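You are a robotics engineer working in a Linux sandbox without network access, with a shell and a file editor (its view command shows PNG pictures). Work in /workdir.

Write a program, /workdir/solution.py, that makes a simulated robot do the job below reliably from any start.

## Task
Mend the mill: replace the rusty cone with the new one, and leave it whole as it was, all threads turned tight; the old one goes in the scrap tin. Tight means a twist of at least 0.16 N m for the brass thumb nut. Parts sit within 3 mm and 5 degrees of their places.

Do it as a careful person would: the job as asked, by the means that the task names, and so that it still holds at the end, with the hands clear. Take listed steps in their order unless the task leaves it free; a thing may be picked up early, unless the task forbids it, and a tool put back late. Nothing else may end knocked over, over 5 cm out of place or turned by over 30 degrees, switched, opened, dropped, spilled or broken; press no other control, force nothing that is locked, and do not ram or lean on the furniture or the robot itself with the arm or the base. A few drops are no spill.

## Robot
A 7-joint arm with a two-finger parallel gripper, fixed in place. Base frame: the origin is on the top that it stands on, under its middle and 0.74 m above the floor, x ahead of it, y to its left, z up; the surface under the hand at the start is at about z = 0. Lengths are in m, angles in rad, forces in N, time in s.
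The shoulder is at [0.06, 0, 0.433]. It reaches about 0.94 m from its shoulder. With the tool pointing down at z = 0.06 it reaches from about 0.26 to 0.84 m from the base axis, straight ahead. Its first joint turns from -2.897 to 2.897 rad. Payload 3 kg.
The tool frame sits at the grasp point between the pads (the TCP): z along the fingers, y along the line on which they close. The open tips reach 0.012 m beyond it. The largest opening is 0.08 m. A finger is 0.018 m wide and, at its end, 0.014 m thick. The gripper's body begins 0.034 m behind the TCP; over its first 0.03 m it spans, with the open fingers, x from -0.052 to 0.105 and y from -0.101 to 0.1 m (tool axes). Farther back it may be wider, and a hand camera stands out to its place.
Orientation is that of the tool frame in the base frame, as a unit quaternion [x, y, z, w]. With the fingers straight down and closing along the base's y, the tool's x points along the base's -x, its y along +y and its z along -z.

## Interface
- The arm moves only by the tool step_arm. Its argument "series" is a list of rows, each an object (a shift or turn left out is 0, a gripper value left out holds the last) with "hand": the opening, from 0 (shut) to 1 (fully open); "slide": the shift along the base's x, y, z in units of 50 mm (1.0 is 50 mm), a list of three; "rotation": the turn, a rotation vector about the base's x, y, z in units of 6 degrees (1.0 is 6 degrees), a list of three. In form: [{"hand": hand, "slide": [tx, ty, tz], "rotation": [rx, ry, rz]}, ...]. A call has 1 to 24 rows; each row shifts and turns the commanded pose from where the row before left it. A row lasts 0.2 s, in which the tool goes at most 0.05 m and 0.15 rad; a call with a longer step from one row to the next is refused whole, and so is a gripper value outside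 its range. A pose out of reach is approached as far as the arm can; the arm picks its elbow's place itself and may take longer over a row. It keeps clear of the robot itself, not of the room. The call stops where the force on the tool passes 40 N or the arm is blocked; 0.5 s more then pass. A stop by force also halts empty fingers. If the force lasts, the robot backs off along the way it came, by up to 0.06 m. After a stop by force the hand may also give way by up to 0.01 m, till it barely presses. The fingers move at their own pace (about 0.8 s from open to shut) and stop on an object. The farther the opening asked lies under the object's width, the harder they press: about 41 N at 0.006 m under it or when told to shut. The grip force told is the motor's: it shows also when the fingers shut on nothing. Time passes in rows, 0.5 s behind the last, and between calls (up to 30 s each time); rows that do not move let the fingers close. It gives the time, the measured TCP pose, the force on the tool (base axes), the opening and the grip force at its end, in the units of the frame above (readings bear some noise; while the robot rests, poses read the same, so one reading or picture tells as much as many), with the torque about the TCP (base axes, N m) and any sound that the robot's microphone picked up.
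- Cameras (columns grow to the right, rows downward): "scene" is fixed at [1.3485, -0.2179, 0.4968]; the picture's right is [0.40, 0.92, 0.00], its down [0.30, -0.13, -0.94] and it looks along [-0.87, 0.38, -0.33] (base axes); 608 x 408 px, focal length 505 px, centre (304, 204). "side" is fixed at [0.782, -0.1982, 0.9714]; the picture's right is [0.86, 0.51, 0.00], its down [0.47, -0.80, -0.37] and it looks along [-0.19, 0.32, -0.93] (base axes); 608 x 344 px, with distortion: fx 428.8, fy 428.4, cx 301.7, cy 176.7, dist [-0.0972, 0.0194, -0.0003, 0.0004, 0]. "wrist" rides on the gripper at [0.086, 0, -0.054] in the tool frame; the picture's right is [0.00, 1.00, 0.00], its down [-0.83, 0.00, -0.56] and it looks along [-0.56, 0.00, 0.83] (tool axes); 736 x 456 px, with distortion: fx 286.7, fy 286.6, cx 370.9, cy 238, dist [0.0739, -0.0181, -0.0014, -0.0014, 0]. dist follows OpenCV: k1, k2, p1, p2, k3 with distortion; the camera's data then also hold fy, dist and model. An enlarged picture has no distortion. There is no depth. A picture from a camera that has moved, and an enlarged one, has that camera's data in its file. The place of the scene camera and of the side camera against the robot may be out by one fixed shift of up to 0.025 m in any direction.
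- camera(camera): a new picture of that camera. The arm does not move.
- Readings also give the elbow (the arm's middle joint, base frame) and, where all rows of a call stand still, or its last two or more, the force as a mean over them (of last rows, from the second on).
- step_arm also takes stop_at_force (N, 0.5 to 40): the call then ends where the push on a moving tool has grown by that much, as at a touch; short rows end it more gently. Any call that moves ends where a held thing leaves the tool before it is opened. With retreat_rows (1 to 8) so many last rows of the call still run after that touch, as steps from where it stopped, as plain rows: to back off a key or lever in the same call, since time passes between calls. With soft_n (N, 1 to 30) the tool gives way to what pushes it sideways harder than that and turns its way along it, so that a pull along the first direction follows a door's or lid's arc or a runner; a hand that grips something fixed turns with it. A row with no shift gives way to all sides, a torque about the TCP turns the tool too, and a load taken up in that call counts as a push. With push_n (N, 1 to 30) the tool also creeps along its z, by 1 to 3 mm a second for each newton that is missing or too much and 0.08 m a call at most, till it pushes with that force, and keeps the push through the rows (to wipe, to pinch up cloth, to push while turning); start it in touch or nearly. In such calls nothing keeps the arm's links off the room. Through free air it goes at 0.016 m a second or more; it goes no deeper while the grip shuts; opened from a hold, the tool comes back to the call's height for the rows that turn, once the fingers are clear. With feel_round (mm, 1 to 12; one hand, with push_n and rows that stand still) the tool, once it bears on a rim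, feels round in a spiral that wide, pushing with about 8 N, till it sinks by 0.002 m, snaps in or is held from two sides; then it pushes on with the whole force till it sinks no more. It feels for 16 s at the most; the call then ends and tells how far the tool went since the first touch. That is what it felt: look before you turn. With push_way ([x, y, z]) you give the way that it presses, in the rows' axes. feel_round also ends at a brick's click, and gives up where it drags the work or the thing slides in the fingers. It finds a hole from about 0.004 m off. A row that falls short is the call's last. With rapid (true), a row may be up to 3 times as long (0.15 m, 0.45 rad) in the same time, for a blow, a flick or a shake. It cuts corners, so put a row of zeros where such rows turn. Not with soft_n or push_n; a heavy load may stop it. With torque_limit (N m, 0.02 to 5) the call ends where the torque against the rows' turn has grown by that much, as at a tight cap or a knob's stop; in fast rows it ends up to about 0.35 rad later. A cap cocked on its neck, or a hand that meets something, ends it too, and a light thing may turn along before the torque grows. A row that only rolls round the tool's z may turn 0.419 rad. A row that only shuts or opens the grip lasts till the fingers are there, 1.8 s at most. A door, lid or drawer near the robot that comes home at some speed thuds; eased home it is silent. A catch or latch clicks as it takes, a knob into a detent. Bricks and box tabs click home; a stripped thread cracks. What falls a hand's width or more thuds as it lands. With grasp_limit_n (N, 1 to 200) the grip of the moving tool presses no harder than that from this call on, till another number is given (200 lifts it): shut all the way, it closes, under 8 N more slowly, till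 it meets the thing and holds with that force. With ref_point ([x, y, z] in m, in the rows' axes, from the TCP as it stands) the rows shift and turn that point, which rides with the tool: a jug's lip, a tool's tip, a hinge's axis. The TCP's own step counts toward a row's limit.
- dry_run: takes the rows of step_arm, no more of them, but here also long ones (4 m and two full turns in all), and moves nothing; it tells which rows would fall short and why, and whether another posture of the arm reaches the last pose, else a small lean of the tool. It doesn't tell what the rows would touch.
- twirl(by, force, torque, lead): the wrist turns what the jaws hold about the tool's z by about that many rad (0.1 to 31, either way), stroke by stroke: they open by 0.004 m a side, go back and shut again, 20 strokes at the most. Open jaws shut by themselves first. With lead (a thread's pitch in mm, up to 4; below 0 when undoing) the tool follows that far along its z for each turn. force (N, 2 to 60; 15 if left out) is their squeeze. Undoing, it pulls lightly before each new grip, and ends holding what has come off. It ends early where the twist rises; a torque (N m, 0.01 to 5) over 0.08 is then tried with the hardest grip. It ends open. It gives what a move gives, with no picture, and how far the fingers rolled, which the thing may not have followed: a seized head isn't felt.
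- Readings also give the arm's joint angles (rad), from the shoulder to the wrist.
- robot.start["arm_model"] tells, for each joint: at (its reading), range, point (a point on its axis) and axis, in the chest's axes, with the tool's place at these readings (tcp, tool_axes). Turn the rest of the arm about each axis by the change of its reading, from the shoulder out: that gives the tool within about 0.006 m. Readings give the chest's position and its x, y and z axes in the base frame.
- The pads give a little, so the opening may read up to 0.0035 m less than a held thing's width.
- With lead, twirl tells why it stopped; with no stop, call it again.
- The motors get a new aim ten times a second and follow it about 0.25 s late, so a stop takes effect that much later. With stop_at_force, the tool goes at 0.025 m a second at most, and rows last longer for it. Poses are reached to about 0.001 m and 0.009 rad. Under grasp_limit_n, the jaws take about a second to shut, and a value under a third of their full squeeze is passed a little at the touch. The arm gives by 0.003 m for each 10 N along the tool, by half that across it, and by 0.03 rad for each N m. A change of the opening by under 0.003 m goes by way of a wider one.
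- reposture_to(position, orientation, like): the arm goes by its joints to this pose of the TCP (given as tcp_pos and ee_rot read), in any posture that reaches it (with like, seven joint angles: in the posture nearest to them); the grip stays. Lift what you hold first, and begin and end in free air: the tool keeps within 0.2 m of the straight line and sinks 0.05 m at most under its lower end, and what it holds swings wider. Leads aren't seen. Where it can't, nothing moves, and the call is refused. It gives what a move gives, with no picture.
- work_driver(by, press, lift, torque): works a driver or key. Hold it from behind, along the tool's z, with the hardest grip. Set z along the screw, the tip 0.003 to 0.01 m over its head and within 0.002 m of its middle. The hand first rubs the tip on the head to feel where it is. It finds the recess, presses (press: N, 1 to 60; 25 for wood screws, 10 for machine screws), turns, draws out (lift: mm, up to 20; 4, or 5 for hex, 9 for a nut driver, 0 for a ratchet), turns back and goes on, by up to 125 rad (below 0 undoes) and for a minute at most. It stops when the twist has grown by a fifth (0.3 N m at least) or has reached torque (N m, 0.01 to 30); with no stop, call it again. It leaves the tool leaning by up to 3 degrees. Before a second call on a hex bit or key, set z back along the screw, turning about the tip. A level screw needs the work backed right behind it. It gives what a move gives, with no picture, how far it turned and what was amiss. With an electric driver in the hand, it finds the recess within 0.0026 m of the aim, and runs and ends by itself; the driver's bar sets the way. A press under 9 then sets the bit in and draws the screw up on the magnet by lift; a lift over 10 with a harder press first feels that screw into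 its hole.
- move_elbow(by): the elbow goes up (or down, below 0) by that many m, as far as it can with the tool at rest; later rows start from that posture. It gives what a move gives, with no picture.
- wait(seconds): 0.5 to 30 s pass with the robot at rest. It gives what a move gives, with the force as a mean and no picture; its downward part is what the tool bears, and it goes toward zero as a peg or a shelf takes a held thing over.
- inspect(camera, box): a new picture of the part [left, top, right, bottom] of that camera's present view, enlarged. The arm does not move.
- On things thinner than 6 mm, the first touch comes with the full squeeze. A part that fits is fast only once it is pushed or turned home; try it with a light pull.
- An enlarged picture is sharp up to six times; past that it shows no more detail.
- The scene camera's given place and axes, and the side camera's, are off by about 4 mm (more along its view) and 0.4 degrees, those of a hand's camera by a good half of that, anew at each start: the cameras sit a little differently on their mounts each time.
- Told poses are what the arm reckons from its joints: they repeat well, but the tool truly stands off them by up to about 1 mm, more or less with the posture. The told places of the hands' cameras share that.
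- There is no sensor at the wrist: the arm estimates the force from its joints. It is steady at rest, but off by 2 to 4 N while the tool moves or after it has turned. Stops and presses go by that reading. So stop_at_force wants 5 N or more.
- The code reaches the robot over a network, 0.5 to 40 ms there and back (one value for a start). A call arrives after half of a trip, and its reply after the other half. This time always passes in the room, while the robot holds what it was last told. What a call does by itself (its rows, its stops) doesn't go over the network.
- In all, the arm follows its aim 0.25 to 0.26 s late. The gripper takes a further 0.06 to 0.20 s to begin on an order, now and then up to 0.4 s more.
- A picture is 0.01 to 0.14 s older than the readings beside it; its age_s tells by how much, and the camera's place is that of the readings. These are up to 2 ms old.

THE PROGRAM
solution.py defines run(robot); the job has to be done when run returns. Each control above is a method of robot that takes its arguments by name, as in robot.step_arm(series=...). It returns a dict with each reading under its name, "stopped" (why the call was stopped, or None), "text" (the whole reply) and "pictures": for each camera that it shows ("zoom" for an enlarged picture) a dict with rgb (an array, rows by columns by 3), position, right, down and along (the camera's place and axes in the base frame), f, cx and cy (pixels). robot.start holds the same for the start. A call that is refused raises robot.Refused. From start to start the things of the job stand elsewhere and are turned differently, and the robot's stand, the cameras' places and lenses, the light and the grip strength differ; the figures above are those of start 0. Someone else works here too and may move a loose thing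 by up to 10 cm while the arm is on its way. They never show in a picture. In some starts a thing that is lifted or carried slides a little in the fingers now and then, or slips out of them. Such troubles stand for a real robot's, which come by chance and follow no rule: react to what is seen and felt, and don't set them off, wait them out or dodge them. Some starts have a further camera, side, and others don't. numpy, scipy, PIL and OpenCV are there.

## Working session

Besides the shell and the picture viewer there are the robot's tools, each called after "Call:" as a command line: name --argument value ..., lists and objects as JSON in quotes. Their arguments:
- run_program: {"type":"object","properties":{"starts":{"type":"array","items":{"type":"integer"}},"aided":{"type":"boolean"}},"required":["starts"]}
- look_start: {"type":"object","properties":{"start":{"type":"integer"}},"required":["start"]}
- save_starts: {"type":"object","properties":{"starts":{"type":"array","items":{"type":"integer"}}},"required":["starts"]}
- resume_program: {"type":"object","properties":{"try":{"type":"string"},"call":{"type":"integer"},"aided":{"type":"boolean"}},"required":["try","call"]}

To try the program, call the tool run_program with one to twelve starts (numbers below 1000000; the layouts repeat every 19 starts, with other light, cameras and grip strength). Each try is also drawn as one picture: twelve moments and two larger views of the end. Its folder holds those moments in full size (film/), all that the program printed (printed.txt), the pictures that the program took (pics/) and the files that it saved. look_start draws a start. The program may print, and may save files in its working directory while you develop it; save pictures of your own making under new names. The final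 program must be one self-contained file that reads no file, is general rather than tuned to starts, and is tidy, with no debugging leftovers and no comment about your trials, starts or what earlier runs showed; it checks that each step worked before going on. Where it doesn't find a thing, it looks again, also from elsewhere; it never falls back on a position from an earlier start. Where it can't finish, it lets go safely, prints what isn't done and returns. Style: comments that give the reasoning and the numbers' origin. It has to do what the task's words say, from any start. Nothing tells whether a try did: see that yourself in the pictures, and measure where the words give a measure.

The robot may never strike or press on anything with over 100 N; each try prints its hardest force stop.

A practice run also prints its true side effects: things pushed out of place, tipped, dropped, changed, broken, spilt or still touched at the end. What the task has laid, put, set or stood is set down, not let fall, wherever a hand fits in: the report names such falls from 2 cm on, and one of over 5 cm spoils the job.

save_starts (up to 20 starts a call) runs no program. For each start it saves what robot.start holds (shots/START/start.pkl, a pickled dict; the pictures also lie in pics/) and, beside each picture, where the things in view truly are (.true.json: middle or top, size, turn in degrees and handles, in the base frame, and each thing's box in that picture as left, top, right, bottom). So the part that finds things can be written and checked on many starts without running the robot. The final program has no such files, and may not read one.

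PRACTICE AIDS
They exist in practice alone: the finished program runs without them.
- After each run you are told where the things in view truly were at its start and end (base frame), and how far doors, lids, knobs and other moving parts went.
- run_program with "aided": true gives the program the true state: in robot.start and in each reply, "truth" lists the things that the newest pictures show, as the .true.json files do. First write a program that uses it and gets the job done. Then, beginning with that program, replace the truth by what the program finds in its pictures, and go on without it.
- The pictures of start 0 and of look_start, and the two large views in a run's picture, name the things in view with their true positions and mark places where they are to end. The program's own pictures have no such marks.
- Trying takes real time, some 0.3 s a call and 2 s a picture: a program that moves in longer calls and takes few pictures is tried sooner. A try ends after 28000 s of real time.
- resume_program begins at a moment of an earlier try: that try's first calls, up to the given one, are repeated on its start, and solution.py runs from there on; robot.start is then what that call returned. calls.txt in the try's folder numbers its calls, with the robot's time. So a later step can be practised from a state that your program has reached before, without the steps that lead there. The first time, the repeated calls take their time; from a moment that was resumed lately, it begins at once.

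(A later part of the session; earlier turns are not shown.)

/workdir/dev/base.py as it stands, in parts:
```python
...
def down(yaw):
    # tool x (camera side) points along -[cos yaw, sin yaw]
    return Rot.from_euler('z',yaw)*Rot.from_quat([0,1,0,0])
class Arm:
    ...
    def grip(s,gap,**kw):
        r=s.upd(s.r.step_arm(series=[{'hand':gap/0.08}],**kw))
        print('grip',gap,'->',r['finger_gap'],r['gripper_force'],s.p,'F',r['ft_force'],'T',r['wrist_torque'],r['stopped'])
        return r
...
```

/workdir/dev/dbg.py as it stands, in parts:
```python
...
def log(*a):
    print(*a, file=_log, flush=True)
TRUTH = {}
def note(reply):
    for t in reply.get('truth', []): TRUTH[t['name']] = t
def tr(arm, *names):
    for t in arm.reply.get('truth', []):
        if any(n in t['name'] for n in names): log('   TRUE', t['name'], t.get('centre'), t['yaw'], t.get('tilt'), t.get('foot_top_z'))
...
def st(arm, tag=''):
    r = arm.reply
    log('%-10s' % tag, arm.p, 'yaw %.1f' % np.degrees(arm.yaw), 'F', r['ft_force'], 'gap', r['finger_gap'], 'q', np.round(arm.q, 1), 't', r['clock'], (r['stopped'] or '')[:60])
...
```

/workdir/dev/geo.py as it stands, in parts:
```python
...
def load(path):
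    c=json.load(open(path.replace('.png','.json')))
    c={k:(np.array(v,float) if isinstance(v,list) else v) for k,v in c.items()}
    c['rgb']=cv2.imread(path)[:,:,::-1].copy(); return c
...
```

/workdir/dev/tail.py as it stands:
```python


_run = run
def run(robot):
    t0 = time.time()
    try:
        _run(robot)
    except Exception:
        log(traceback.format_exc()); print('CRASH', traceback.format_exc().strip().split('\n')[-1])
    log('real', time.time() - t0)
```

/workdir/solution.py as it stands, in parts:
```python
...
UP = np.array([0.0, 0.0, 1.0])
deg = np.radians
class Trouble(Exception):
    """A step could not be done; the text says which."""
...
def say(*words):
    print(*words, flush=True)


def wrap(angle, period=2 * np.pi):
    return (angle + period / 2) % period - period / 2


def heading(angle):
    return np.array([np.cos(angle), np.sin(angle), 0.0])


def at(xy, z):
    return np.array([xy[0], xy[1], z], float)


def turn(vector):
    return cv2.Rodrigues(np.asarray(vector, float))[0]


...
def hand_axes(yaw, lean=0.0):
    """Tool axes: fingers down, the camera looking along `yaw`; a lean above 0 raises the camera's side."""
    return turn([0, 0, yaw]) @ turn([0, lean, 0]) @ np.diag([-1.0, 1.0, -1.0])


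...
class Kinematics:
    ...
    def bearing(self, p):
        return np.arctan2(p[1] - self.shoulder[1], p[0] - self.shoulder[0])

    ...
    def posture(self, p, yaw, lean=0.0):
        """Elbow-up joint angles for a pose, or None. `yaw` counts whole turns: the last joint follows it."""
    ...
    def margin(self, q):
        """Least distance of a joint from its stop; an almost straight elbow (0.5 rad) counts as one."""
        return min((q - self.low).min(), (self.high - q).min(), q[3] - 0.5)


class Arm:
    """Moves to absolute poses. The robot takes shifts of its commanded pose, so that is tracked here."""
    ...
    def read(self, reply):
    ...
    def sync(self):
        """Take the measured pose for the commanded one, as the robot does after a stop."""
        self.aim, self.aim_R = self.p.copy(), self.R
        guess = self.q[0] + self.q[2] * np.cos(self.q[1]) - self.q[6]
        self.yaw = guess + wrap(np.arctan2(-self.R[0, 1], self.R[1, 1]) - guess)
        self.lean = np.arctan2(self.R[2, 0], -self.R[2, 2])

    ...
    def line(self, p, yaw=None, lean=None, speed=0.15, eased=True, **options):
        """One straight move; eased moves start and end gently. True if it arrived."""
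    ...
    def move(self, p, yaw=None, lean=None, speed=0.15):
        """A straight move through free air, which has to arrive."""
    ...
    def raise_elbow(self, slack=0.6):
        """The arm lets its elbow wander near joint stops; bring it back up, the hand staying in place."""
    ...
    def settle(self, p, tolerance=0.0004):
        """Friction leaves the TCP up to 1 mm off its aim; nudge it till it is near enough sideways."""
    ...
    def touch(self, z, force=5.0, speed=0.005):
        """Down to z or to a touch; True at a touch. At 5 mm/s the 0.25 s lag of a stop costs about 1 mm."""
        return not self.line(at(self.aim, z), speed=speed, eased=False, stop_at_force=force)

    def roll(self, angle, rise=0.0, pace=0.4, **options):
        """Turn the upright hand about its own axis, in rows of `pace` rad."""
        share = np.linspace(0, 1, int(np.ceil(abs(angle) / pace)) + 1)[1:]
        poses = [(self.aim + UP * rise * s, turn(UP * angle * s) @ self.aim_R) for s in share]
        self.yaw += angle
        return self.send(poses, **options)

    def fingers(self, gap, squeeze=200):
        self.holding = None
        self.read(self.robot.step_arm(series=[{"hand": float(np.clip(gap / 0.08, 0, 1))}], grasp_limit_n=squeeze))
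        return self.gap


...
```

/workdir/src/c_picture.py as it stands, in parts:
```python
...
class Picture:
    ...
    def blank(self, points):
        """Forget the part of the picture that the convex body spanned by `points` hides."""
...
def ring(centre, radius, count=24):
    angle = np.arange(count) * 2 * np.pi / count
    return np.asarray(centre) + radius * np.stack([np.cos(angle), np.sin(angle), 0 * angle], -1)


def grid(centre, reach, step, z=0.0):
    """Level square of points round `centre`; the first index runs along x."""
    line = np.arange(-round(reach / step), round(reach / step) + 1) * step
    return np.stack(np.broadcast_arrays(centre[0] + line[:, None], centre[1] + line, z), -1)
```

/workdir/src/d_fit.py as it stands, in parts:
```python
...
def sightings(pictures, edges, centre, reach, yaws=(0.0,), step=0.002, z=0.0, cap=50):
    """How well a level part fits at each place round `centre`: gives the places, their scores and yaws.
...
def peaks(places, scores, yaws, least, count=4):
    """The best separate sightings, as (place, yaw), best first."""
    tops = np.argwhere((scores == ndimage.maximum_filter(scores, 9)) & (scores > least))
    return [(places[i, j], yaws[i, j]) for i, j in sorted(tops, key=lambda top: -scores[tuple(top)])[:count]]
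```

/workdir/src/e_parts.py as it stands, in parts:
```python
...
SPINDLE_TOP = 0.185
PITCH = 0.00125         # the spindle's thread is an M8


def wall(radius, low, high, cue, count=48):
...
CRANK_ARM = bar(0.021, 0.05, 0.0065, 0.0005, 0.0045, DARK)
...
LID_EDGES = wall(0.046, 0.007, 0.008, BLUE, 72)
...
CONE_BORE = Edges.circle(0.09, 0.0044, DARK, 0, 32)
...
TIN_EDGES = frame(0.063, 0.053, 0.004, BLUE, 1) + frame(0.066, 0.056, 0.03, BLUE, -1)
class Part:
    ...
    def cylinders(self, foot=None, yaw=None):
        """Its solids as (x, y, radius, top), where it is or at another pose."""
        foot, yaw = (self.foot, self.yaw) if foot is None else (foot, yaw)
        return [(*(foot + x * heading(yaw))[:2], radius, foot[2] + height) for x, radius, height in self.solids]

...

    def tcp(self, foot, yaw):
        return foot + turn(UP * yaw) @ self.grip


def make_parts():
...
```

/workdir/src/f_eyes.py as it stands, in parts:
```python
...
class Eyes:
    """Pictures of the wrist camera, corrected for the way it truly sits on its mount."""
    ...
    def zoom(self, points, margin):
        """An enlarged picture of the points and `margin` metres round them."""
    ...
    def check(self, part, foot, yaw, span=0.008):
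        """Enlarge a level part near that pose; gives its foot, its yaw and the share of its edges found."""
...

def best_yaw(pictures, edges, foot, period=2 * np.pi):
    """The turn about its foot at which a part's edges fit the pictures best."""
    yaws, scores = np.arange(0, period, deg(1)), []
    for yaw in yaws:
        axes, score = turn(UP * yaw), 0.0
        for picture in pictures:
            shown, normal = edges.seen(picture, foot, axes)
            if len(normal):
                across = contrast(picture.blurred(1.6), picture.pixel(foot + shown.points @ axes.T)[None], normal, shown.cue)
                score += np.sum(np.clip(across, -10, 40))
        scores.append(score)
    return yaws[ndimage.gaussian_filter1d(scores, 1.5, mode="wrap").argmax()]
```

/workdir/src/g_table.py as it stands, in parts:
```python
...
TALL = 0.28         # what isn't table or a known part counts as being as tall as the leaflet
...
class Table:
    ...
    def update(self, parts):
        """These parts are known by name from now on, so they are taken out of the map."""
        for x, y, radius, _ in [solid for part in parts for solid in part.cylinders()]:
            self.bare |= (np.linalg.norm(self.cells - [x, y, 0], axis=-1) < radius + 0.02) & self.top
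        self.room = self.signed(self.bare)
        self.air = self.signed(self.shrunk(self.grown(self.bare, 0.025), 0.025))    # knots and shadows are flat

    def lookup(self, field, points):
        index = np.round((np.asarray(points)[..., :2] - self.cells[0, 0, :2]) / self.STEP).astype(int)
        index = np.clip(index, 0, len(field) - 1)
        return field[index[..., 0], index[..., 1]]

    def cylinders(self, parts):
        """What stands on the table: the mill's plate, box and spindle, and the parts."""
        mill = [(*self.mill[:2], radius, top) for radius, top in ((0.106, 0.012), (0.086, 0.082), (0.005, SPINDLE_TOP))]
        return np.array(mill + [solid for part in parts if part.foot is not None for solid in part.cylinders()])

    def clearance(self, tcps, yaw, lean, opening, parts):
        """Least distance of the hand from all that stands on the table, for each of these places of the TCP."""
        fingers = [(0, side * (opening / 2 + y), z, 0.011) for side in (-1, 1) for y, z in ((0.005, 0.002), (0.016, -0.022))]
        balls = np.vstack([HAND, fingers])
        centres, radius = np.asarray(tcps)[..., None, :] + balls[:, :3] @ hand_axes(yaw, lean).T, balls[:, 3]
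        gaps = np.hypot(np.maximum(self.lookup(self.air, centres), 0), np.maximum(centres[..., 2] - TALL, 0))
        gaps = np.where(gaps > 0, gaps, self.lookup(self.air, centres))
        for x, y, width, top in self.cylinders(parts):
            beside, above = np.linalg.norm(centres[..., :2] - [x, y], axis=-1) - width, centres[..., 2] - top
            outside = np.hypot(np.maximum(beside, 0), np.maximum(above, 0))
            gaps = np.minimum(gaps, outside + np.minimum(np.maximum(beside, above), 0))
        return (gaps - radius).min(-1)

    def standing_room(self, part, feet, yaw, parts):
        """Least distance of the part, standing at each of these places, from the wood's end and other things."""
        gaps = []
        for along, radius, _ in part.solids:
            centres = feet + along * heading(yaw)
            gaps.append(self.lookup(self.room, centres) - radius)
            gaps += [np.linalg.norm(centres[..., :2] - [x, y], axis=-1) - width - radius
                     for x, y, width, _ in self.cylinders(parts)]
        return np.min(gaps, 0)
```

```bash
cd /workdir && python - <<'E'
import re
s=open('src/g_table.py').read()
s=s.replace('''    def cylinders(self, parts):
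        """What stands on the table: the mill's plate, box and spindle, and the parts."""
        mill = [(*self.mill[:2], radius, top) for radius, top in ((0.106, 0.012), (0.086, 0.082), (0.005, SPINDLE_TOP))]
        return np.array(mill + [solid for part in parts if part.foot is not None for solid in part.cylinders()])

    def clearance(self, tcps, yaw, lean, opening, parts):
        """Least distance of the hand from all that stands on the table, for each of these places of the TCP."""
''','''    def clearance(self, tcps, yaw, lean, opening, solids):
        """Least distance of the hand from the solids and from all that isn't table, for each place of the TCP."""
''')
s=s.replace("for x, y, width, top in self.cylinders(parts):","for x, y, width, top in solids:")
s=s.replace("def standing_room(self, part, feet, yaw, parts):","def standing_room(self, part, feet, yaw, solids):")
s=s.replace('''            gaps += [np.linalg.norm(centres[..., :2] - [x, y], axis=-1) - width - radius
                     for x, y, width, _ in self.cylinders(parts)]''','''            gaps += [np.linalg.norm(centres[..., :2] - [x, y], axis=-1) - width - radius for x, y, width, _ in solids]''')
s=s.replace("wood's end and other things","wood's end and the solids")
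open('src/g_table.py','w').write(s)
s=open('src/e_parts.py').read()
s=s.replace('''PITCH = 0.00125         # the spindle's thread is an M8
''','''PITCH = 0.00125         # the spindle's thread is an M8
MILL = ((0.106, 0.012), (0.086, 0.082), (0.005, SPINDLE_TOP))      # radius and top of its plate, box and spindle
''')
s=s.replace('''
    def tcp(self, foot, yaw):
        return foot + turn(UP * yaw) @ self.grip
''','''

class Hold:
    """How a part sits in the hand: with the hand at `lean` it is level, and turned by `twist` against the hand."""

    def __init__(self, part, lean, twist=0.0):
        self.part, self.grip, self.lean, self.twist = part, part.grip.copy(), lean, twist

    def tcp(self, foot, yaw):
        return foot + turn(UP * yaw) @ self.grip

    def pose(self, arm, slide=(0, 0, 0)):
        """The part's foot and axes after a slide between the pads: ahead, down, a tilt and perhaps a turn."""
        axes = arm.R @ hand_axes(0, self.lean - slide[2]).T
        return arm.p - axes @ (self.grip + [-slide[0], 0, slide[1]]), axes @ turn(UP * (self.twist + sum(slide[3:])))

    def shift(self, slide):
        self.grip += [-slide[0], 0, slide[1]]
        self.lean -= slide[2]
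        self.twist += sum(slide[3:])
''')
open('src/e_parts.py','w').write(s)
s=open('src/f_eyes.py').read()
s=s.replace('''

def best_yaw(''','''
    def slide(self, hold):
        """How far the part has slid from where the hand should hold it, and the share of its edges found."""
        foot, axes = hold.pose(self.arm)
        picture = self.zoom(foot + hold.part.outline(np.zeros(3), 0) @ axes.T, 0.008)
        return fit(picture, hold.part.edges, lambda x: hold.pose(self.arm, x), [0.004, 0.006, 0.1])


def best_yaw(''')
open('src/f_eyes.py','w').write(s)
E
cat > src/h_job.py <<'E'


# ---------------------------------------------------------------------------------------------
# The job
# ---------------------------------------------------------------------------------------------

ROLLS = np.array([1.3, -0.8, -2.9])     # ends and middle of the last joint's range, kept 0.7 rad off its stops
STROKE = ROLLS[0] - ROLLS[2]
FOUND = 0.45                            # share of a part's edges that must show for it to count as seen


class Job:
    def __init__(self, robot):
        self.robot, self.arm = robot, Arm(robot)
        self.eyes, self.kin = Eyes(robot, self.arm), self.arm.kin
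        self.parts = make_parts()
        self.nut, self.crank, self.lid, self.hopper, self.rusty, self.new, self.tin = self.parts
        self.mill, self.mill_yaw, self.table, self.hold = None, 0.0, None, None

    # ----- Getting about -----

    def wound(self, yaw, place):
        """The same direction, with the whole turns that bring the last joint nearest to its middle."""
        middle = self.kin.bearing(place) - ROLLS[1]
        return middle + wrap(yaw - middle)

    def ease(self, tcp, yaw, lean):
        """The joints' least margin at this pose and at travelling height above it; 0 if it is out of reach."""
        postures = (self.kin.posture(at(tcp, z), yaw, lean) for z in (tcp[2], TALL))
        return min(0.0 if q is None else self.kin.margin(q) for q in postures)

    def travel(self, place, yaw, lean=0.0):
        """Straight up, then across to above `place`, high enough for the hand and its load to clear everything."""
        arm, hangs = self.arm, self.hold.grip[2] if self.arm.holding else 0.0
        height = max(TALL, SPINDLE_TOP + 0.02 + hangs)
        if self.table and self.table.lookup(self.table.air, np.linspace(arm.aim, place, 20)).min() < 0:
            height = TALL + 0.01 + hangs
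        if arm.aim[2] < height - 0.002:
            arm.move(at(arm.aim, height), speed=0.08)
        arm.move(at(place, height), yaw, lean)
        arm.raise_elbow()

    def all_round(self, place, take):
        """Three pictures from that place, which between them see all sides."""
        yaws = self.kin.bearing(place) - ROLLS
        pictures = []
        for yaw in sorted(yaws, reverse=bool(self.arm.yaw > yaws[1])):
            self.arm.move(place, yaw, 0.0)
            pictures.append(take())
        return pictures

    def in_mill(self, part):
        return part.foot is not None and np.linalg.norm(part.foot - self.mill - UP * part.seat) < 0.012

    def solids(self, but, mill=True):
        """The upright cylinders that the hand has to miss; without the mill's own if the hand works on it."""
        parts = [part for part in self.parts if part is not but and part.foot is not None and (mill or not self.in_mill(part))]
        return [(*self.mill[:2], *size) for size in MILL if mill] + [solid for part in parts for solid in part.cylinders()]

    # ----- Finding things -----

    def find_mill(self):
        """Its blue lid marks it. Look round from where the hand is, then from over other parts of the table."""
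        arm = self.arm
        for place in [arm.aim] + [self.kin.shoulder * [1, 1, 0] + 0.5 * heading(way) + UP * 0.42 for way in (0, 0.7, -0.7)]:
            pictures = self.all_round(place, self.eyes.look)
            found = sightings(pictures, LID_EDGES[::3], place, 0.55, step=0.004, z=self.lid.seat, cap=30)
            for foot, _ in peaks(*found, least=0.4, count=2):
                self.mill, self.views = at(foot, 0), []
                arm.move(at(foot, arm.aim[2]), self.wound(arm.yaw, foot))
                if self.calibrate(0.29):
                    self.mill_yaw = best_yaw(self.views, CRANK_ARM, self.mill + UP * self.crank.seat)
                    return
                arm.move(at(foot, 0.42))
        raise Trouble("the mill was not found")

    def calibrate(self, height):
        """Look at the mill from all sides at this height; this fixes its axis and the camera's error."""
        outline = ring(self.mill + UP * self.lid.seat, 0.046), ring(self.mill + UP * 0.19, 0.015)
        self.views += self.all_round(at(self.mill, height), lambda: self.eyes.zoom(np.vstack(outline), 0.012))
        axis = self.eyes.calibrate(self.views, self.mill + UP * self.nut.seat, self.mill + UP * self.lid.seat)
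        if axis is not None:
            self.mill = at(axis, 0)
            for part in self.parts[:5]:
                part.foot, part.yaw = self.mill + UP * part.seat, self.mill_yaw
        return axis is not None

    def overview(self, place):
        """Three wide pictures from high above that place, with the mill and what is on it blanked."""
        pictures = self.all_round(at(place, 0.42), self.eyes.look)
        for picture in pictures:
            for radius, top in MILL:
                picture.blank(np.vstack([ring(self.mill, radius), ring(self.mill + UP * top, radius)]))
            for part in filter(self.in_mill, self.parts):
                picture.blank(part.outline(part.foot, part.yaw))
        return pictures

    def candidates(self, part, pictures, centre, reach):
        """Likely poses of a part that stands on the table, best first."""
        if part is self.tin:
            places, scores, yaws = sightings(pictures, TIN_EDGES, centre, reach, np.arange(0, np.pi, deg(10)), 0.006, cap=20)
        elif part.turns == 4:
            places, scores, yaws = sightings(pictures, CONE_BORE[::2], centre, reach, cap=120)
        else:
            yaws = np.arange(0, 2 * np.pi, deg(10)) if part.turns else (0.0,)
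            places, scores, yaws = sightings(pictures, part.edges[::3], centre, reach, yaws, 0.003, cap=30)
        return peaks(places, scores * self.table.lookup(self.table.top, places), yaws, least=0.4)

    def survey(self):
        """Map the table and find the tin and the new cone on it."""
        for part in self.parts[:5]:
            part.yaw = self.mill_yaw
        pictures = self.overview(self.mill)
        self.table = Table(self.mill, pictures)
        for part in (self.tin, self.new):
            found = self.candidates(part, pictures, self.mill, 0.48)
            if not found:
                raise Trouble("the %s was not found" % part.name)
            part.foot, part.yaw = found[0]
        self.table.update([self.tin, self.new])

    def search(self, part):
        """Find a part that isn't where it was."""
        say("looking for the", part.name)
        self.travel(part.foot, self.wound(self.arm.yaw, part.foot))
        pictures = self.overview(self.arm.aim)
        found = self.candidates(part, pictures, part.foot, 0.3)
        if not found:
            raise Trouble("the %s was not found" % part.name)
        part.foot, part.yaw = found[0]

    # ----- Picking up and setting down -----

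    def way_to_grip(self, part, lean):
        """The hand's yaw for taking a part where it is: the usual one if there is room, else the roomiest."""
        if part.turns == 1:
            options = [(part.yaw + turned, abs(turned)) for turned in (0, np.pi)]
        elif part.turns == 4:
            # Closing pads square a standing cone up, so they may meet its flats a little askew.
            options = [(part.yaw + k * np.pi / 2 + askew, 5 * abs(askew)) for k in range(4) for askew in (0, -0.35, 0.35)]
            options = [option for option in options if not (self.in_mill(part) and option[1])]
        else:
            options = [(part.yaw + turned, abs(turned) and 3) for turned in np.arange(24) * deg(15)]
        hold, solids, ranked = Hold(part, lean), self.solids(part, not self.in_mill(part)), []
        for yaw, cost in options:
            yaw = self.wound(yaw, part.foot)
            tcp = hold.tcp(part.foot, yaw)
            room, ease = self.table.clearance(tcp, yaw, lean, part.opening, solids), self.ease(tcp, yaw, lean)
            if ease:
                ranked.append((min(room, 0.025) + 0.04 * min(ease, 0.6) - 0.002 * cost, yaw))
        if not ranked:
            raise Trouble("the %s is out of reach" % part.name)
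        return max(ranked)[1]

    def pick(self, part, lean=None):
        """Take the part from where it is. False if it isn't there."""
        arm, lean = self.arm, part.lean if lean is None else lean
        yaw, mounted = self.way_to_grip(part, lean), self.in_mill(part)
        hold = Hold(part, lean)
        self.travel(hold.tcp(part.foot, yaw), yaw, lean)
        arm.fingers(part.opening)
        # Loose things get moved, so look on the way down: from 0.1 m, then with the tips just clear of it.
        for above, span in () if mounted else ((0.1, 0.012), (0.03, 0.004)):
            arm.move(hold.tcp(part.foot, yaw) + UP * above, yaw, speed=0.1)
            foot, turned, share = self.eyes.check(part, part.foot, part.yaw, span)
            if share < FOUND:
                return False
            part.foot, part.yaw = foot, turned
            if part.turns and above > 0.05:
                yaw = self.way_to_grip(part, lean)
                if abs(yaw - arm.yaw) > 0.2:
                    self.travel(hold.tcp(part.foot, yaw), yaw, lean)
        tcp = hold.tcp(part.foot, yaw)
        arm.move(tcp + UP * 0.03, yaw, speed=0.1)
        if arm.touch(tcp[2], force=8, speed=0.015):
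            return False
        arm.settle(tcp)
        if abs(arm.fingers(0) - part.width) > 0.003:
            arm.fingers(part.opening)
            return False
        hold.twist = wrap(part.yaw - yaw) if part.turns == 1 else 0.0
        if mounted:
            part.home_yaw = yaw + hold.twist
        self.hold, arm.holding, part.last, part.foot = hold, part, part.foot, None
        self.eyes.slide(hold)
        return True

    def measure_hold(self):
        slide, share = self.eyes.slide(self.hold)

    def let_go(self):
        """Open the fingers round a part that stands, and note where it does."""
        arm, part = self.arm, self.hold.part
        part.foot, part.yaw = self.hold.pose(arm)[0], arm.yaw + self.hold.twist
        arm.fingers(part.opening)

    def set_down(self, foot, yaw):
        """Stand the held part at that place, with the hand at that yaw."""
        arm, hold = self.arm, self.hold
        self.travel(hold.tcp(foot, yaw), yaw, hold.lean)
        self.measure_hold()
        tcp = hold.tcp(foot, yaw)
        arm.move(tcp + UP * 0.02, yaw, hold.lean, speed=0.1)
        if not arm.touch(tcp[2] - 0.008) or arm.p[2] > tcp[2] + 0.008:
            raise Trouble("the %s did not come to stand" % hold.part.name)
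        self.let_go()
        hold.part.foot[2] = foot[2]

    def parking_place(self):
        """A place on bare wood and a yaw of the hand, where the held part and the hand both have room."""
        hold, part, table = self.hold, self.hold.part, self.table
        feet = grid(self.mill, 0.36, 0.02).reshape(-1, 3)
        reach = np.linalg.norm((feet - self.kin.shoulder)[:, :2], axis=1)
        feet = feet[(reach > 0.33) & (reach < 0.75) & (table.lookup(table.room, feet) > 0.02)]
        feet = feet[table.lookup(table.air, np.linspace(feet, self.mill, 12)).min(0) > 0.04]
        solids, ranked = self.solids(part), []
        # Near the mill is best, but away from the cones, which a nudge would topple.
        base = -0.03 * np.linalg.norm(feet - self.mill, axis=1)
        for other in (self.new, self.tin):
            if other.foot is not None and not self.in_mill(other):
                base += 0.1 * np.minimum(np.linalg.norm(feet - other.foot, axis=1), 0.24)
        for way in np.arange(12) * deg(30):
            room = np.minimum(table.clearance(hold.tcp(feet, way), way, hold.lean, part.opening + 0.01, solids),
                              table.standing_room(part, feet, way + hold.twist, solids) - 0.01)
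            ranked += [(min(space, 0.035) + bonus, tuple(foot), self.wound(way, foot))
                       for space, bonus, foot in zip(room, base, feet) if space > 0.008]
        for _, foot, yaw in sorted(ranked, reverse=True)[:400]:
            if self.ease(hold.tcp(np.array(foot), yaw), yaw, hold.lean) > 0.45:
                return np.array(foot), yaw
        raise Trouble("there is no room for the %s" % part.name)

    def park(self):
        self.set_down(*self.parking_place())
        return True

    def tin_place(self, hold):
        """A place on the tin's floor, as near its middle as the arm's reach allows, and the hand's yaw."""
        tin, ranked = self.tin, []
        inward = -heading(self.kin.bearing(tin.foot))
        for shift in (0.0, 0.024):      # the floor's shorter half is 0.052 m, the cone's radius 0.018 m
            foot = at(tin.foot + shift * inward, 0.004)
            for yaw in self.kin.bearing(foot) - np.linspace(ROLLS[0], ROLLS[2], 15):
                tcp = hold.tcp(foot, yaw)
                room = self.table.clearance(tcp, yaw, hold.lean, hold.part.opening, self.solids(hold.part))
                ease = self.ease(tcp, yaw, hold.lean)
                if ease and room > 0.005:
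                    ranked.append((min(room, 0.03) + 0.04 * min(ease, 0.7) - 0.2 * shift, tuple(foot), yaw))
        return (np.array(max(ranked)[1]), max(ranked)[2]) if ranked else None

    def scrap(self):
        """Stand the rusty cone in the tin."""
        for _ in range(3):
            foot, yaw = self.tin_place(self.hold)
            self.travel(self.hold.tcp(foot, yaw), yaw, self.hold.lean)
            found, turned, share = self.eyes.check(self.tin, self.tin.foot, self.tin.yaw, 0.015)
            if share >= FOUND:
                self.tin.foot, self.tin.yaw = found, turned
                self.set_down(*self.tin_place(self.hold))
                return True
            self.search(self.tin)
        raise Trouble("the tin was not found")

    # ----- Work on the mill -----

    def over_spindle(self, height):
        """Bring the held part over the spindle, turned as it was before, with its foot at that height."""
        hold, part = self.hold, self.hold.part
        if part is self.nut:
            yaws = [self.kin.bearing(self.mill) - ROLLS[2]]
        elif part.turns == 4:
            yaws = [self.wound(self.mill_yaw + k * np.pi / 2, self.mill) for k in range(4)]
        else:
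            yaws = [self.wound(part.home_yaw - hold.twist, self.mill)]
        yaw = max(yaws, key=lambda yaw: self.ease(hold.tcp(at(self.mill, part.seat), yaw), yaw, hold.lean))
        self.travel(hold.tcp(self.mill, yaw), yaw, hold.lean)
        self.arm.move(hold.tcp(at(self.mill, height + 0.012), yaw), speed=0.08)
        self.measure_hold()
        self.arm.move(hold.tcp(at(self.mill, height), yaw), yaw, hold.lean, speed=0.03)
        return yaw

    def mount(self):
        """Thread the held part down the spindle to its seat. False if it would not go."""
        arm, hold, part = self.arm, self.hold, self.hold.part
        yaw = self.over_spindle(SPINDLE_TOP + 0.004)
        seated = hold.tcp(self.mill + UP * part.seat, yaw)
        for shift in np.vstack([np.zeros((2, 3)), ring(np.zeros(3), 0.001, 6), ring(np.zeros(3), 0.002, 8)]):
            arm.settle(at(seated + shift, arm.aim[2]))
            if not arm.touch(seated[2] + 0.004, force=7, speed=0.008):
                arm.touch(seated[2] - 0.005)
            st(arm, 'mount'); log('   above seat', arm.p[2] - seated[2], shift)
            if arm.p[2] < seated[2] + 0.002:
                self.let_go()
                return True
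            arm.line(arm.aim + UP * 0.003, speed=0.02)
        return False

    def nut_height(self):
        """The height at which the shut fingers touch the nut's top."""
        arm = self.arm
        arm.move(at(self.mill, 0.215), speed=0.05)
        arm.move(at(self.mill, 0.215), self.kin.bearing(self.mill) - ROLLS[0])
        arm.fingers(0)
        arm.touch(0.195)
        height = arm.p[2]
        st(arm, 'nut top')
        arm.move(at(self.mill, 0.215), speed=0.05)
        return height

    def nut_is_free(self):
        """Try the gripped nut with a light pull: 3 mm of the arm's give are 10 N."""
        arm, height = self.arm, self.arm.p[2]
        start = arm.aim
        arm.line(at(start, height + 0.003), speed=0.01)
        st(arm, 'pull')
        if arm.p[2] > height + 0.002:
            return True
        arm.line(start, speed=0.02)
        return False

    def grip_nut(self, height, squeeze):
        self.arm.move(at(self.mill, height), speed=0.03)
        self.arm.settle(at(self.mill, height))
        if abs(self.arm.fingers(0, squeeze) - self.nut.width) > 0.003:
            raise Trouble("the fingers did not find the nut")

    def unscrew(self):
        """Turn the nut off, stroke by stroke, and end holding it."""
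        arm, nut = self.arm, self.nut
        rise, height = PITCH * STROKE / (2 * np.pi), nut.seat + nut.grip[2]
        for stroke in range(16):
            arm.fingers(0.038)
            arm.roll(self.kin.bearing(self.mill) - ROLLS[0] - arm.yaw)
            self.grip_nut(height, 30 if stroke else 200)
            arm.roll(STROKE, rise)
            st(arm, 'undo'); tr(arm, 'nut')
            height = min(height + rise, SPINDLE_TOP + nut.grip[2] - 0.002)
            # The thread is some six turns long.
            if stroke >= 7 and self.nut_is_free():
                arm.fingers(0)
                self.hold, arm.holding, nut.last, nut.foot = Hold(nut, 0.0), nut, nut.foot, None
                return
        raise Trouble("the nut did not come off")

    def screw_on(self):
        """Start the held nut on the spindle and run it down."""
        arm, nut = self.arm, self.nut
        yaw = self.over_spindle(SPINDLE_TOP + 0.004)
        arm.settle(at(self.mill, arm.aim[2]))
        arm.touch(nut.seat + nut.grip[2])
        st(arm, 'nut on'); tr(arm, 'nut')
        arm.holding = None
        rise, height, bottom = PITCH * STROKE / (2 * np.pi), arm.p[2] - 0.001, nut.seat + nut.grip[2]
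        for stroke in range(14):
            self.grip_nut(height, 25)
            free = arm.roll(-STROKE, -rise, pace=0.3, torque_limit=0.4)
            st(arm, 'in'); tr(arm, 'nut', 'crank')
            height = max(height - rise, bottom)
            arm.fingers(0.038)
            if not free:
                break
            arm.roll(yaw - arm.yaw)
        nut.foot = self.mill + UP * nut.seat
        return True

    def tighten(self):
        arm, nut = self.arm, self.nut
        arm.roll(self.kin.bearing(self.mill) - ROLLS[1] - arm.yaw)
        arm.settle(at(self.mill, nut.seat + nut.grip[2]))
        reply = arm.read(self.robot.twirl(by=3.0, force=15, torque=0.3, lead=1000 * PITCH))
        arm.sync()
        st(arm, 'twirl'); tr(arm, 'nut', 'crank'); log(reply['text'][:300])

    # ----- The steps -----

    def carry(self, part, deliver, lean=None):
        """Take a part and deliver it, again if it was not found, slipped out or would not go in."""
        for _ in range(6):
            try:
                if not self.arm.holding and not self.pick(part, lean):
                    self.search(part)
                elif deliver():
                    return
                else:
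                    self.park()
            except Dropped:
                say("the", part.name, "slipped out of the fingers")
                st(self.arm, 'DROP')
                part.foot = at(self.arm.p, 0)
                self.search(part)
        raise Trouble("the %s could not be brought to its place" % part.name)

    def mend(self):
        self.find_mill()
        self.survey()
        self.arm.fingers(0.05)
        if not self.calibrate(0.215):
            raise Trouble("the mill could not be measured")
        tight = self.nut_height()
        self.unscrew()
        for part in (self.nut, self.crank, self.lid, self.hopper):
            self.carry(part, self.park)
        lean = next(lean for lean in deg([0, 15, 30]) if self.tin_place(Hold(self.rusty, lean)))
        self.carry(self.rusty, self.scrap, lean)
        for part in (self.new, self.hopper, self.lid, self.crank):
            self.carry(part, self.mount)
        self.carry(self.nut, self.screw_on)
        self.tighten()
        log('nut height', self.nut_height() - tight)
        self.arm.move(at(self.mill, 0.35))


def run(robot):
    job = Job(robot)
    try:
        job.mend()
        say("done")
    except Trouble as trouble:
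        say("not done:", trouble)
E
cat > dev/rec.py <<'E'


# records every check / slide with the truth
REC = []
NAMES = {'nut': 'brass thumb nut', 'crank': 'mill crank', 'lid': 'hopper lid', 'hopper': 'brass hopper', 'rusty cone': 'rusty cone', 'new cone': 'new cone', 'tin': 'scrap'}
_develop = Eyes.develop
def _dev(self, data):
    self.last = data; return _develop(self, data)
Eyes.develop = _dev
class _R:
    def __init__(self, r): self.r = r; self.n = 0
    def __getattr__(self, k):
        v = getattr(self.r, k)
        if k in ('camera', 'inspect'):
            def f(**kw):
                r = v(**kw); note(r); self.n += 1; return r
            return f
        return v
def _rec(self, kind, part, **kw):
    d = dict(self.last); d['rgb'] = cv2.imencode('.png', np.asarray(d['rgb']))[1]
    REC.append(dict(kind=kind, name=part.name, data=d, p=self.arm.p, R=self.arm.R, gap=self.arm.gap, error=self.error, truth=TRUTH.get(NAMES[part.name]), all=dict(TRUTH), **kw))
    pickle.dump(REC, open('rec.pkl', 'wb'))
def true_foot(part):
    t = TRUTH.get(NAMES[part.name])
    if t is None: return None, None
    c = np.array(t.get('centre', t.get('top')), float); y = deg(t['yaw'])
    if part.name == 'crank': c = c - 0.035 * heading(y)
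    return c, y
_check = Eyes.check
def _chk(self, part, foot, yaw, span=0.008):
    f, y, share = _check(self, part, foot, yaw, span)
    _rec(self, 'check', part, foot=foot, yaw=yaw, span=span, out=(f, y, share))
    c, ty = true_foot(part)
    if c is None:
        log('  check', part.name, 'moved', np.round((f - foot)[:2] * 1e3, 1), 'share %.2f' % share); return f, y, share
    e = (f - c)[:2]; ey = np.degrees(wrap(y - ty, 2 * np.pi / part.turns)) if part.turns else 0
    log('  check', part.name, 'moved', np.round((f - foot)[:2] * 1e3, 1), 'err', np.round(e * 1e3, 1), 'yaw err %.1f share %.2f' % (ey, share))
    if CHEAT and np.linalg.norm((c - foot)[:2]) < 0.012 and TRUTH[NAMES[part.name]].get('tilt', 0) < 6 and (share < FOUND or np.linalg.norm(e) > (0.006 if part.name == 'tin' else 0.0022) or abs(ey) > 6):
        log('  CHEAT'); return at(c, foot[2]), ty if part.turns else yaw, 1.0
    return f, y, share
Eyes.check = _chk
_slide = Eyes.slide
def _sld(self, hold):
    x, share = _slide(self, hold)
    _rec(self, 'slide', hold.part, grip=hold.grip.copy(), lean=hold.lean, twist=hold.twist, out=(x, share))
    log('  slide', hold.part.name, np.round(x[:2] * 1e3, 1), np.round(np.degrees(x[2:]), 1), 'share %.2f' % share)
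    return x, share
Eyes.slide = _sld
def _wrap(name):
    f = getattr(Job, name)
    def g(self, *a, **k):
        r = f(self, *a, **k)
        log(name, *[getattr(v, 'name', '') for v in a], '->', r if not isinstance(r, list) else len(r), 't', self.arm.reply['clock'], 'real %.0f' % (time.time() - _T0)); return r
    setattr(Job, name, g)
_T0 = time.time()
for _n in 'find_mill calibrate survey search way_to_grip pick parking_place set_down tin_place mount unscrew screw_on'.split(): _wrap(_n)
_run0 = run
def run(robot):
    note(robot.start); _run0(_R(robot))
CHEAT = True
E
cat > mk.sh <<'E'
#!/bin/bash
cd /workdir; cat src/[a-z]_*.py dev/dbg.py dev/rec.py "$@" dev/tail.py > solution.py; python -m pyflakes solution.py 2>/dev/null | head; python -c "import ast;ast.parse(open('/workdir/solution.py').read())"
E
chmod +x mk.sh; ./mk.sh; ls src
```

```text
a_head.py
b_arm.py
c_picture.py
d_fit.py
e_parts.py
f_eyes.py
g_table.py
h_job.py
```

Call:
run_program --starts '[19]' --aided true

```text
start 19: the program ran to its end; ended at 157 s after 95 calls; force stops 0; side effects: pm nut is still touched; picture: runs/019_start19/film.png
truly, at the start (base frame, m): new cone middle [0.715, 0.081, 0.045], turned -3.0 degrees; brass hopper middle [0.55, 0.12, 0.117], turned 0.0 degrees; hopper lid middle [0.55, 0.12, 0.146], turned 0.0 degrees; mill crank middle [0.585, 0.12, 0.176], turned 0.0 degrees; brass thumb nut middle [0.55, 0.12, 0.182], turned 0.0 degrees; scrap top [0.792, 0.193, 0.004], turned 0.0 degrees
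truly, at the end (base frame, m): new cone middle [0.715, 0.081, 0.045], turned -3.0 degrees; brass hopper middle [0.55, 0.12, 0.117], turned 0.0 degrees; hopper lid middle [0.55, 0.12, 0.146], turned 0.0 degrees; mill crank middle [0.585, 0.12, 0.176], turned 0.0 degrees; brass thumb nut middle [0.551, 0.12, 0.193], turned 1.0 degrees; rusty cone middle [0.55, 0.12, 0.128], turned 0.0 degrees; scrap top [0.792, 0.193, 0.004], turned 0.0 degrees; poppy mill leaflet middle [0.635, 0.398, 0.133], turned 0.0 degrees; scrap tin middle [0.792, 0.193, 0.015], turned 0.0 degrees
not done: there is no room for the nut
```

```bash
cd /workdir && cut -c1-200 runs/019_start19/log.txt | head -70
```

```text
calibrate  -> True t 32.4 real 17
find_mill -> None t 32.4 real 17
survey -> None t 46.5 real 25
calibrate  -> True t 62.3 real 32
nut top    [0.5507 0.1202 0.2025] yaw -60.5 F [-0.1, -0.8, -1.6] gap 0.0 q [ 2.5 -0.4 -2.3  2.3 -0.6  0.6  1.7] t 68.9 stopped in row 16: the force on the tool changed by as much 
undo       [0.5495 0.1201 0.1887] yaw 179.9 F [-10.8, -5.9, -3.1] gap 0.0285 q [ 2.1 -1.  -1.9  2.3 -1.2  1.  -2.1] t 77.7 
   TRUE brass thumb nut [0.55, 0.12, 0.183] -120.0 0 [0.175, 0.191]
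undo       [0.5494 0.1201 0.1894] yaw 179.9 F [-10.5, -2.6, -3.1] gap 0.0288 q [ 2.1 -1.  -1.9  2.3 -1.3  1.  -2.1] t 86.4 
   TRUE brass thumb nut [0.55, 0.12, 0.184] 121.0 0 [0.176, 0.192]
   # brass thumb nut MOVED [0.55  0.12  0.185] by [0.    0.    0.003] yaw 1 tilt 0 t 97.1 tcp [0.5495 0.1201 0.1907] gap 0.0288
undo       [0.5495 0.1201 0.1907] yaw 179.9 F [-12.4, -4.6, -1.5] gap 0.0288 q [ 2.1 -1.  -1.9  2.3 -1.3  1.  -2.1] t 97.1 
   TRUE brass thumb nut [0.55, 0.12, 0.185] 1.0 0 [0.177, 0.193]
undo       [0.5494 0.12   0.1919] yaw 179.9 F [-11.7, -4.4, -2.3] gap 0.0288 q [ 2.1 -1.  -1.9  2.3 -1.3  1.  -2.1] t 105.7 
   TRUE brass thumb nut [0.55, 0.12, 0.185] -119.0 0 [0.177, 0.193]
undo       [0.5494 0.1202 0.1926] yaw 179.9 F [-10.6, -3.9, -2.1] gap 0.0288 q [ 2.1 -1.  -1.9  2.3 -1.3  1.  -2.1] t 114.4 
   TRUE brass thumb nut [0.55, 0.12, 0.186] 121.0 0 [0.178, 0.194]
undo       [0.5492 0.1201 0.1934] yaw 179.9 F [-10.3, -3.0, -2.1] gap 0.0288 q [ 2.1 -1.  -1.8  2.3 -1.3  1.  -2.1] t 123.0 
   TRUE brass thumb nut [0.55, 0.12, 0.187] 1.0 0 [0.179, 0.195]
   # brass thumb nut MOVED [0.55  0.12  0.188] by [0.    0.    0.003] yaw -119 tilt 0 t 132.1 tcp [0.5498 0.1201 0.1943] gap 0.0288
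undo       [0.5498 0.1201 0.1943] yaw 179.9 F [-9.4, -2.7, -3.3] gap 0.0288 q [ 2.1 -1.  -1.8  2.3 -1.3  1.  -2.1] t 132.1 
   TRUE brass thumb nut [0.55, 0.12, 0.188] -119.0 0 [0.18, 0.196]
undo       [0.5499 0.12   0.1947] yaw 179.9 F [-6.6, -0.4, -4.0] gap 0.0288 q [ 2.1 -1.  -1.8  2.3 -1.3  1.  -2.1] t 143.8 
   TRUE brass thumb nut [0.55, 0.12, 0.189] 121.0 0 [0.181, 0.197]
pull       [0.5499 0.12   0.1947] yaw 179.9 F [-4.7, 0.6, -11.0] gap 0.0288 q [ 2.1 -1.  -1.8  2.3 -1.3  1.  -2.1] t 144.7 
undo       [0.5503 0.1199 0.196 ] yaw 179.9 F [-8.8, -2.5, -3.4] gap 0.0288 q [ 2.1 -1.  -1.8  2.3 -1.3  1.1 -2.1] t 154.6 
   TRUE brass thumb nut [0.55, 0.12, 0.19] 1.0 0 [0.182, 0.198]
   # brass thumb nut MOVED [0.551 0.119 0.193] by [ 0.001 -0.001  0.005] yaw 1 tilt 0 t 155.6 tcp [0.5507 0.1192 0.1994] gap 0.0288
pull       [0.5507 0.1192 0.1994] yaw 179.9 F [-3.5, -4.5, -3.4] gap 0.0288 q [ 2.1 -1.  -1.8  2.3 -1.3  1.1 -2.1] t 155.6 
unscrew -> None t 156.8 real 96
real 96.92156195640564
```

```bash
cd /workdir && python -c "
import pickle,numpy as np
s=pickle.load(open('shots/0/start.pkl','rb')); print(np.round(s['arm_model']['range'],2).tolist())"; head -c 2500 runs/019_start19/calls.txt; ls runs/019_start19; grep -h "stroke\|^in \|^break" runs/01[0-5]*/log.txt runs/0*/printed.txt 2>/dev/null | cut -c1-170 | head -20
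```

```text
[[-2.86, 2.86], [-1.73, 1.73], [-2.86, 2.86], [0.1, 3.04], [-2.86, 2.86], [-0.58, 3.12], [-3.65, 2.08]]
1 0.0 s camera
2 4.0 s step_arm
3 4.0 s camera
4 9.3 s step_arm
5 10.1 s step_arm
6 10.1 s camera
7 15.4 s step_arm
8 16.1 s step_arm
9 16.1 s camera
10 18.4 s step_arm
11 20.3 s step_arm
12 20.3 s inspect
13 25.6 s step_arm
14 26.4 s step_arm
15 26.4 s inspect
16 31.7 s step_arm
17 32.4 s step_arm
18 32.5 s inspect
19 34.4 s step_arm
20 34.4 s camera
21 39.8 s step_arm
22 40.5 s step_arm
23 40.5 s camera
24 45.8 s step_arm
25 46.5 s step_arm
26 46.6 s camera
27 48.3 s step_arm
28 50.2 s step_arm
29 50.2 s inspect
30 55.5 s step_arm
31 56.2 s step_arm
32 56.3 s inspect
33 61.6 s step_arm
34 62.3 s step_arm
35 62.3 s inspect
36 63.3 s step_arm
37 64.0 s step_arm
38 65.1 s step_arm
39 68.9 s step_arm
40 69.8 s step_arm
41 70.9 s step_arm
42 71.6 s step_arm
43 73.1 s step_arm
44 73.9 s step_arm
45 75.0 s step_arm
46 77.7 s step_arm
47 79.0 s step_arm
48 81.9 s step_arm
49 82.6 s step_arm
50 83.7 s step_arm
51 86.4 s step_arm
52 88.4 s step_arm
53 91.1 s step_arm
54 91.8 s step_arm
55 92.5 s step_arm
56 93.2 s step_arm
57 94.4 s step_arm
58 97.1 s step_arm
59 98.4 s step_arm
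60 101.2 s step_arm
61 101.9 s step_arm
62 103.0 s step_arm
63 105.7 s step_arm
64 107.0 s step_arm
65 109.9 s step_arm
66 110.6 s step_arm
67 111.7 s step_arm
68 114.4 s step_arm
69 115.8 s step_arm
70 118.5 s step_arm
71 119.2 s step_arm
72 120.3 s step_arm
73 123.0 s step_arm
74 124.8 s step_arm
75 127.5 s step_arm
76 128.2 s step_arm
77 129.3 s step_arm
78 132.1 s step_arm
79 134.3 s step_arm
80 137.1 s step_arm
81 137.8 s step_arm
82 138.5 s step_arm
83 139.2 s step_arm
84 139.9 s step_arm
85 141.0 s step_arm
86 143.8 s step_arm
87 144.7 s step_arm
88 145.4 s step_arm
89 147.2 s step_arm
90 149.9 s step_arm
91 150.6 s step_arm
92 151.9 s step_arm
93 154.6 s step_arm
94 155.6 s step_arm
95 156.8 s step_arm
calls.txt
film
film.png
log.txt
pics
printed.txt
solution.py
strokes: 6 52.26028394699097
break      [0.4998 0.1206 0.1878] yaw -57.5 F [-0.2, 2.2, -0.4] T [-0.18, -0.14, -0.28] gap 0.0286 q [ 0.2  0.2  0.1  2.5 -0.   0.4  1.3] t 11.6 
break      [0.4998 0.1206 0.1878] yaw -55.8 F [-0.4, 2.1, 0.5] T [-0.11, -0.23, -0.21] gap 0.0286 q [ 0.2  0.2  0.1  2.5 -0.   0.4  1.3] t 12.3 
break      [0.4998 0.1206 0.1878] yaw -54.1 F [-1.0, 1.5, 0.9] T [-0.12, -0.29, -0.21] gap 0.0286 q [ 0.2  0.2  0.1  2.5 -0.1  0.4  1.3] t 13.0 
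break      [0.4998 0.1206 0.1878] yaw -52.3 F [-1.6, 1.5, 1.1] T [-0.2, -0.26, -0.22] gap 0.0286 q [ 0.2  0.2  0.1  2.5 -0.1  0.4  1.2] t 13.8 
break      [0.4998 0.1205 0.1878] yaw -50.6 F [-1.9, 1.8, 0.7] T [-0.26, -0.3, -0.21] gap 0.0286 q [ 0.2  0.2  0.1  2.5 -0.1  0.4  1.2] t 14.5 
break      [0.4998 0.1205 0.1878] yaw -48.9 F [-2.3, 1.5, 0.5] T [-0.2, -0.33, -0.23] gap 0.0286 q [ 0.2  0.2  0.1  2.5 -0.1  0.4  1.2] t 15.2 
break      [0.4998 0.1205 0.1878] yaw -47.2 F [-1.5, 2.2, 0.7] T [-0.23, -0.28, -0.2] gap 0.0286 q [ 0.2  0.2  0.1  2.5 -0.1  0.4  1.1] t 15.9 
break      [0.4997 0.1205 0.1878] yaw -45.5 F [-1.9, 2.4, 1.0] T [-0.23, -0.27, -0.19] gap 0.0286 q [ 0.2  0.2  0.1  2.5 -0.1  0.4  1.1] t 16.7 
stroke     [0.4992 0.1202 0.1883] yaw -59.2 F [-0.9, 1.4, -0.2] T [-0.14, -0.24, -0.04] gap 0.0376 q [ 0.2  0.2  0.   2.5 -0.   0.4  1.3] t 22.8 
stroke     [0.4998 0.12   0.1892] yaw -59.2 F [-1.6, 1.2, 0.4] T [-0.06, -0.29, 0.02] gap 0.0378 q [ 0.2  0.2  0.   2.5 -0.   0.4  1.3] t 31.4 
stroke     [0.5    0.1203 0.1906] yaw -59.2 F [-1.7, 1.9, 0.7] T [-0.13, -0.33, 0.02] gap 0.0376 q [ 0.2  0.2  0.   2.5 -0.   0.4  1.3] t 39.4 
stroke     [0.4995 0.1203 0.1919] yaw -59.2 F [-2.3, 3.4, -0.2] T [-0.4, -0.4, -0.06] gap 0.0378 q [ 0.2  0.2  0.   2.5 -0.   0.4  1.3] t 47.4 
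stroke     [0.5    0.1204 0.1928] yaw -59.2 F [-0.4, 0.7, 0.0] T [-0.04, -0.18, 0.06] gap 0.0378 q [ 0.2  0.2  0.   2.5 -0.   0.4  1.3] t 55.7 
stroke     [0.4989 0.1202 0.1939] yaw -59.2 F [-0.6, 2.4, -0.7] T [-0.28, -0.19, -0.07] gap 0.0376 q [ 0.2  0.2  0.   2.6 -0.   0.4  1.3] t 63.9 
stroke     [0.4994 0.1199 0.1954] yaw -59.2 F [-0.4, 2.5, -1.3] T [-0.29, -0.07, -0.03] gap 0.0378 q [ 0.2  0.2  0.   2.5 -0.   0.4  1.3] t 72.3 
stroke     [0.4995 0.1199 0.1965] yaw -59.2 F [-0.4, 2.4, -0.7] T [-0.18, -0.09, -0.02] gap 0.0378 q [ 0.2  0.2  0.1  2.5 -0.   0.4  1.3] t 82.2 
in 0       [0.5001 0.1203 0.1955] yaw -64.4 F [1.6, 4.4, 1.7] T [-0.63, -0.36, -0.36] gap 0.0288 q [ 0.7  0.2 -0.4  2.5  0.2  0.4  1.2] t 360.4 
in 1       [0.5004 0.1197 0.1932] yaw -64.4 F [4.4, 1.5, -2.2] T [-0.45, -0.13, -0.28] gap 0.0288 q [ 0.7  0.2 -0.4  2.5  0.2  0.4  1.2] t 370.6 
in 2       [0.5003 0.1196 0.1925] yaw -64.4 F [1.6, 1.7, 1.6] T [-0.33, -0.29, -0.32] gap 0.0288 q [ 0.7  0.2 -0.4  2.5  0.2  0.4  1.2] t 379.1 
```

```bash
cd /workdir && cat >> dev/rec.py <<'E'
_survey = Job.survey
def _sv(self):
    _survey(self); pickle.dump(dict(table=self.table.__dict__, mill=self.mill, yaw=self.mill_yaw, parts=[(p.foot, p.yaw) for p in self.parts]), open('survey.pkl', 'wb'))
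Job.survey = _sv
E
cat > dev/e15.py <<'E'
_send=Arm.send
def _s(self,poses,**o):
    r=_send(self,poses,**o); log('  send',len(poses),np.round(self.p,3),'yaw %.2f'%self.yaw,'q',np.round(self.q,2),self.reply['clock']); return r
Arm.send=_s
def run(robot):
    note(robot.start); j=Job(_R(robot)); j.find_mill(); j.survey(); j.calibrate(0.215); j.nut_height()
E
./mk.sh dev/e15.py
```

```text
(no output)
```

Call:
run_program --starts '[19]' --aided true

```text
start 19: the program ran to its end; ended at 69 s after 39 calls; force stops 0; side effects: none; picture: runs/020_start19/film.png
truly, at the start (base frame, m): new cone middle [0.715, 0.081, 0.045], turned -3.0 degrees; brass hopper middle [0.55, 0.12, 0.117], turned 0.0 degrees; hopper lid middle [0.55, 0.12, 0.146], turned 0.0 degrees; mill crank middle [0.585, 0.12, 0.176], turned 0.0 degrees; brass thumb nut middle [0.55, 0.12, 0.182], turned 0.0 degrees; scrap top [0.792, 0.193, 0.004], turned 0.0 degrees
truly, at the end (base frame, m): new cone middle [0.715, 0.081, 0.045], turned -3.0 degrees; brass hopper middle [0.55, 0.12, 0.117], turned 0.0 degrees; hopper lid middle [0.55, 0.12, 0.146], turned 0.0 degrees; mill crank middle [0.585, 0.12, 0.176], turned 0.0 degrees; brass thumb nut middle [0.55, 0.12, 0.182], turned 0.0 degrees; scrap top [0.792, 0.193, 0.004], turned 0.0 degrees; poppy mill leaflet middle [0.635, 0.398, 0.133], turned 0.0 degrees; scrap tin middle [0.792, 0.193, 0.015], turned 0.0 degrees
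```

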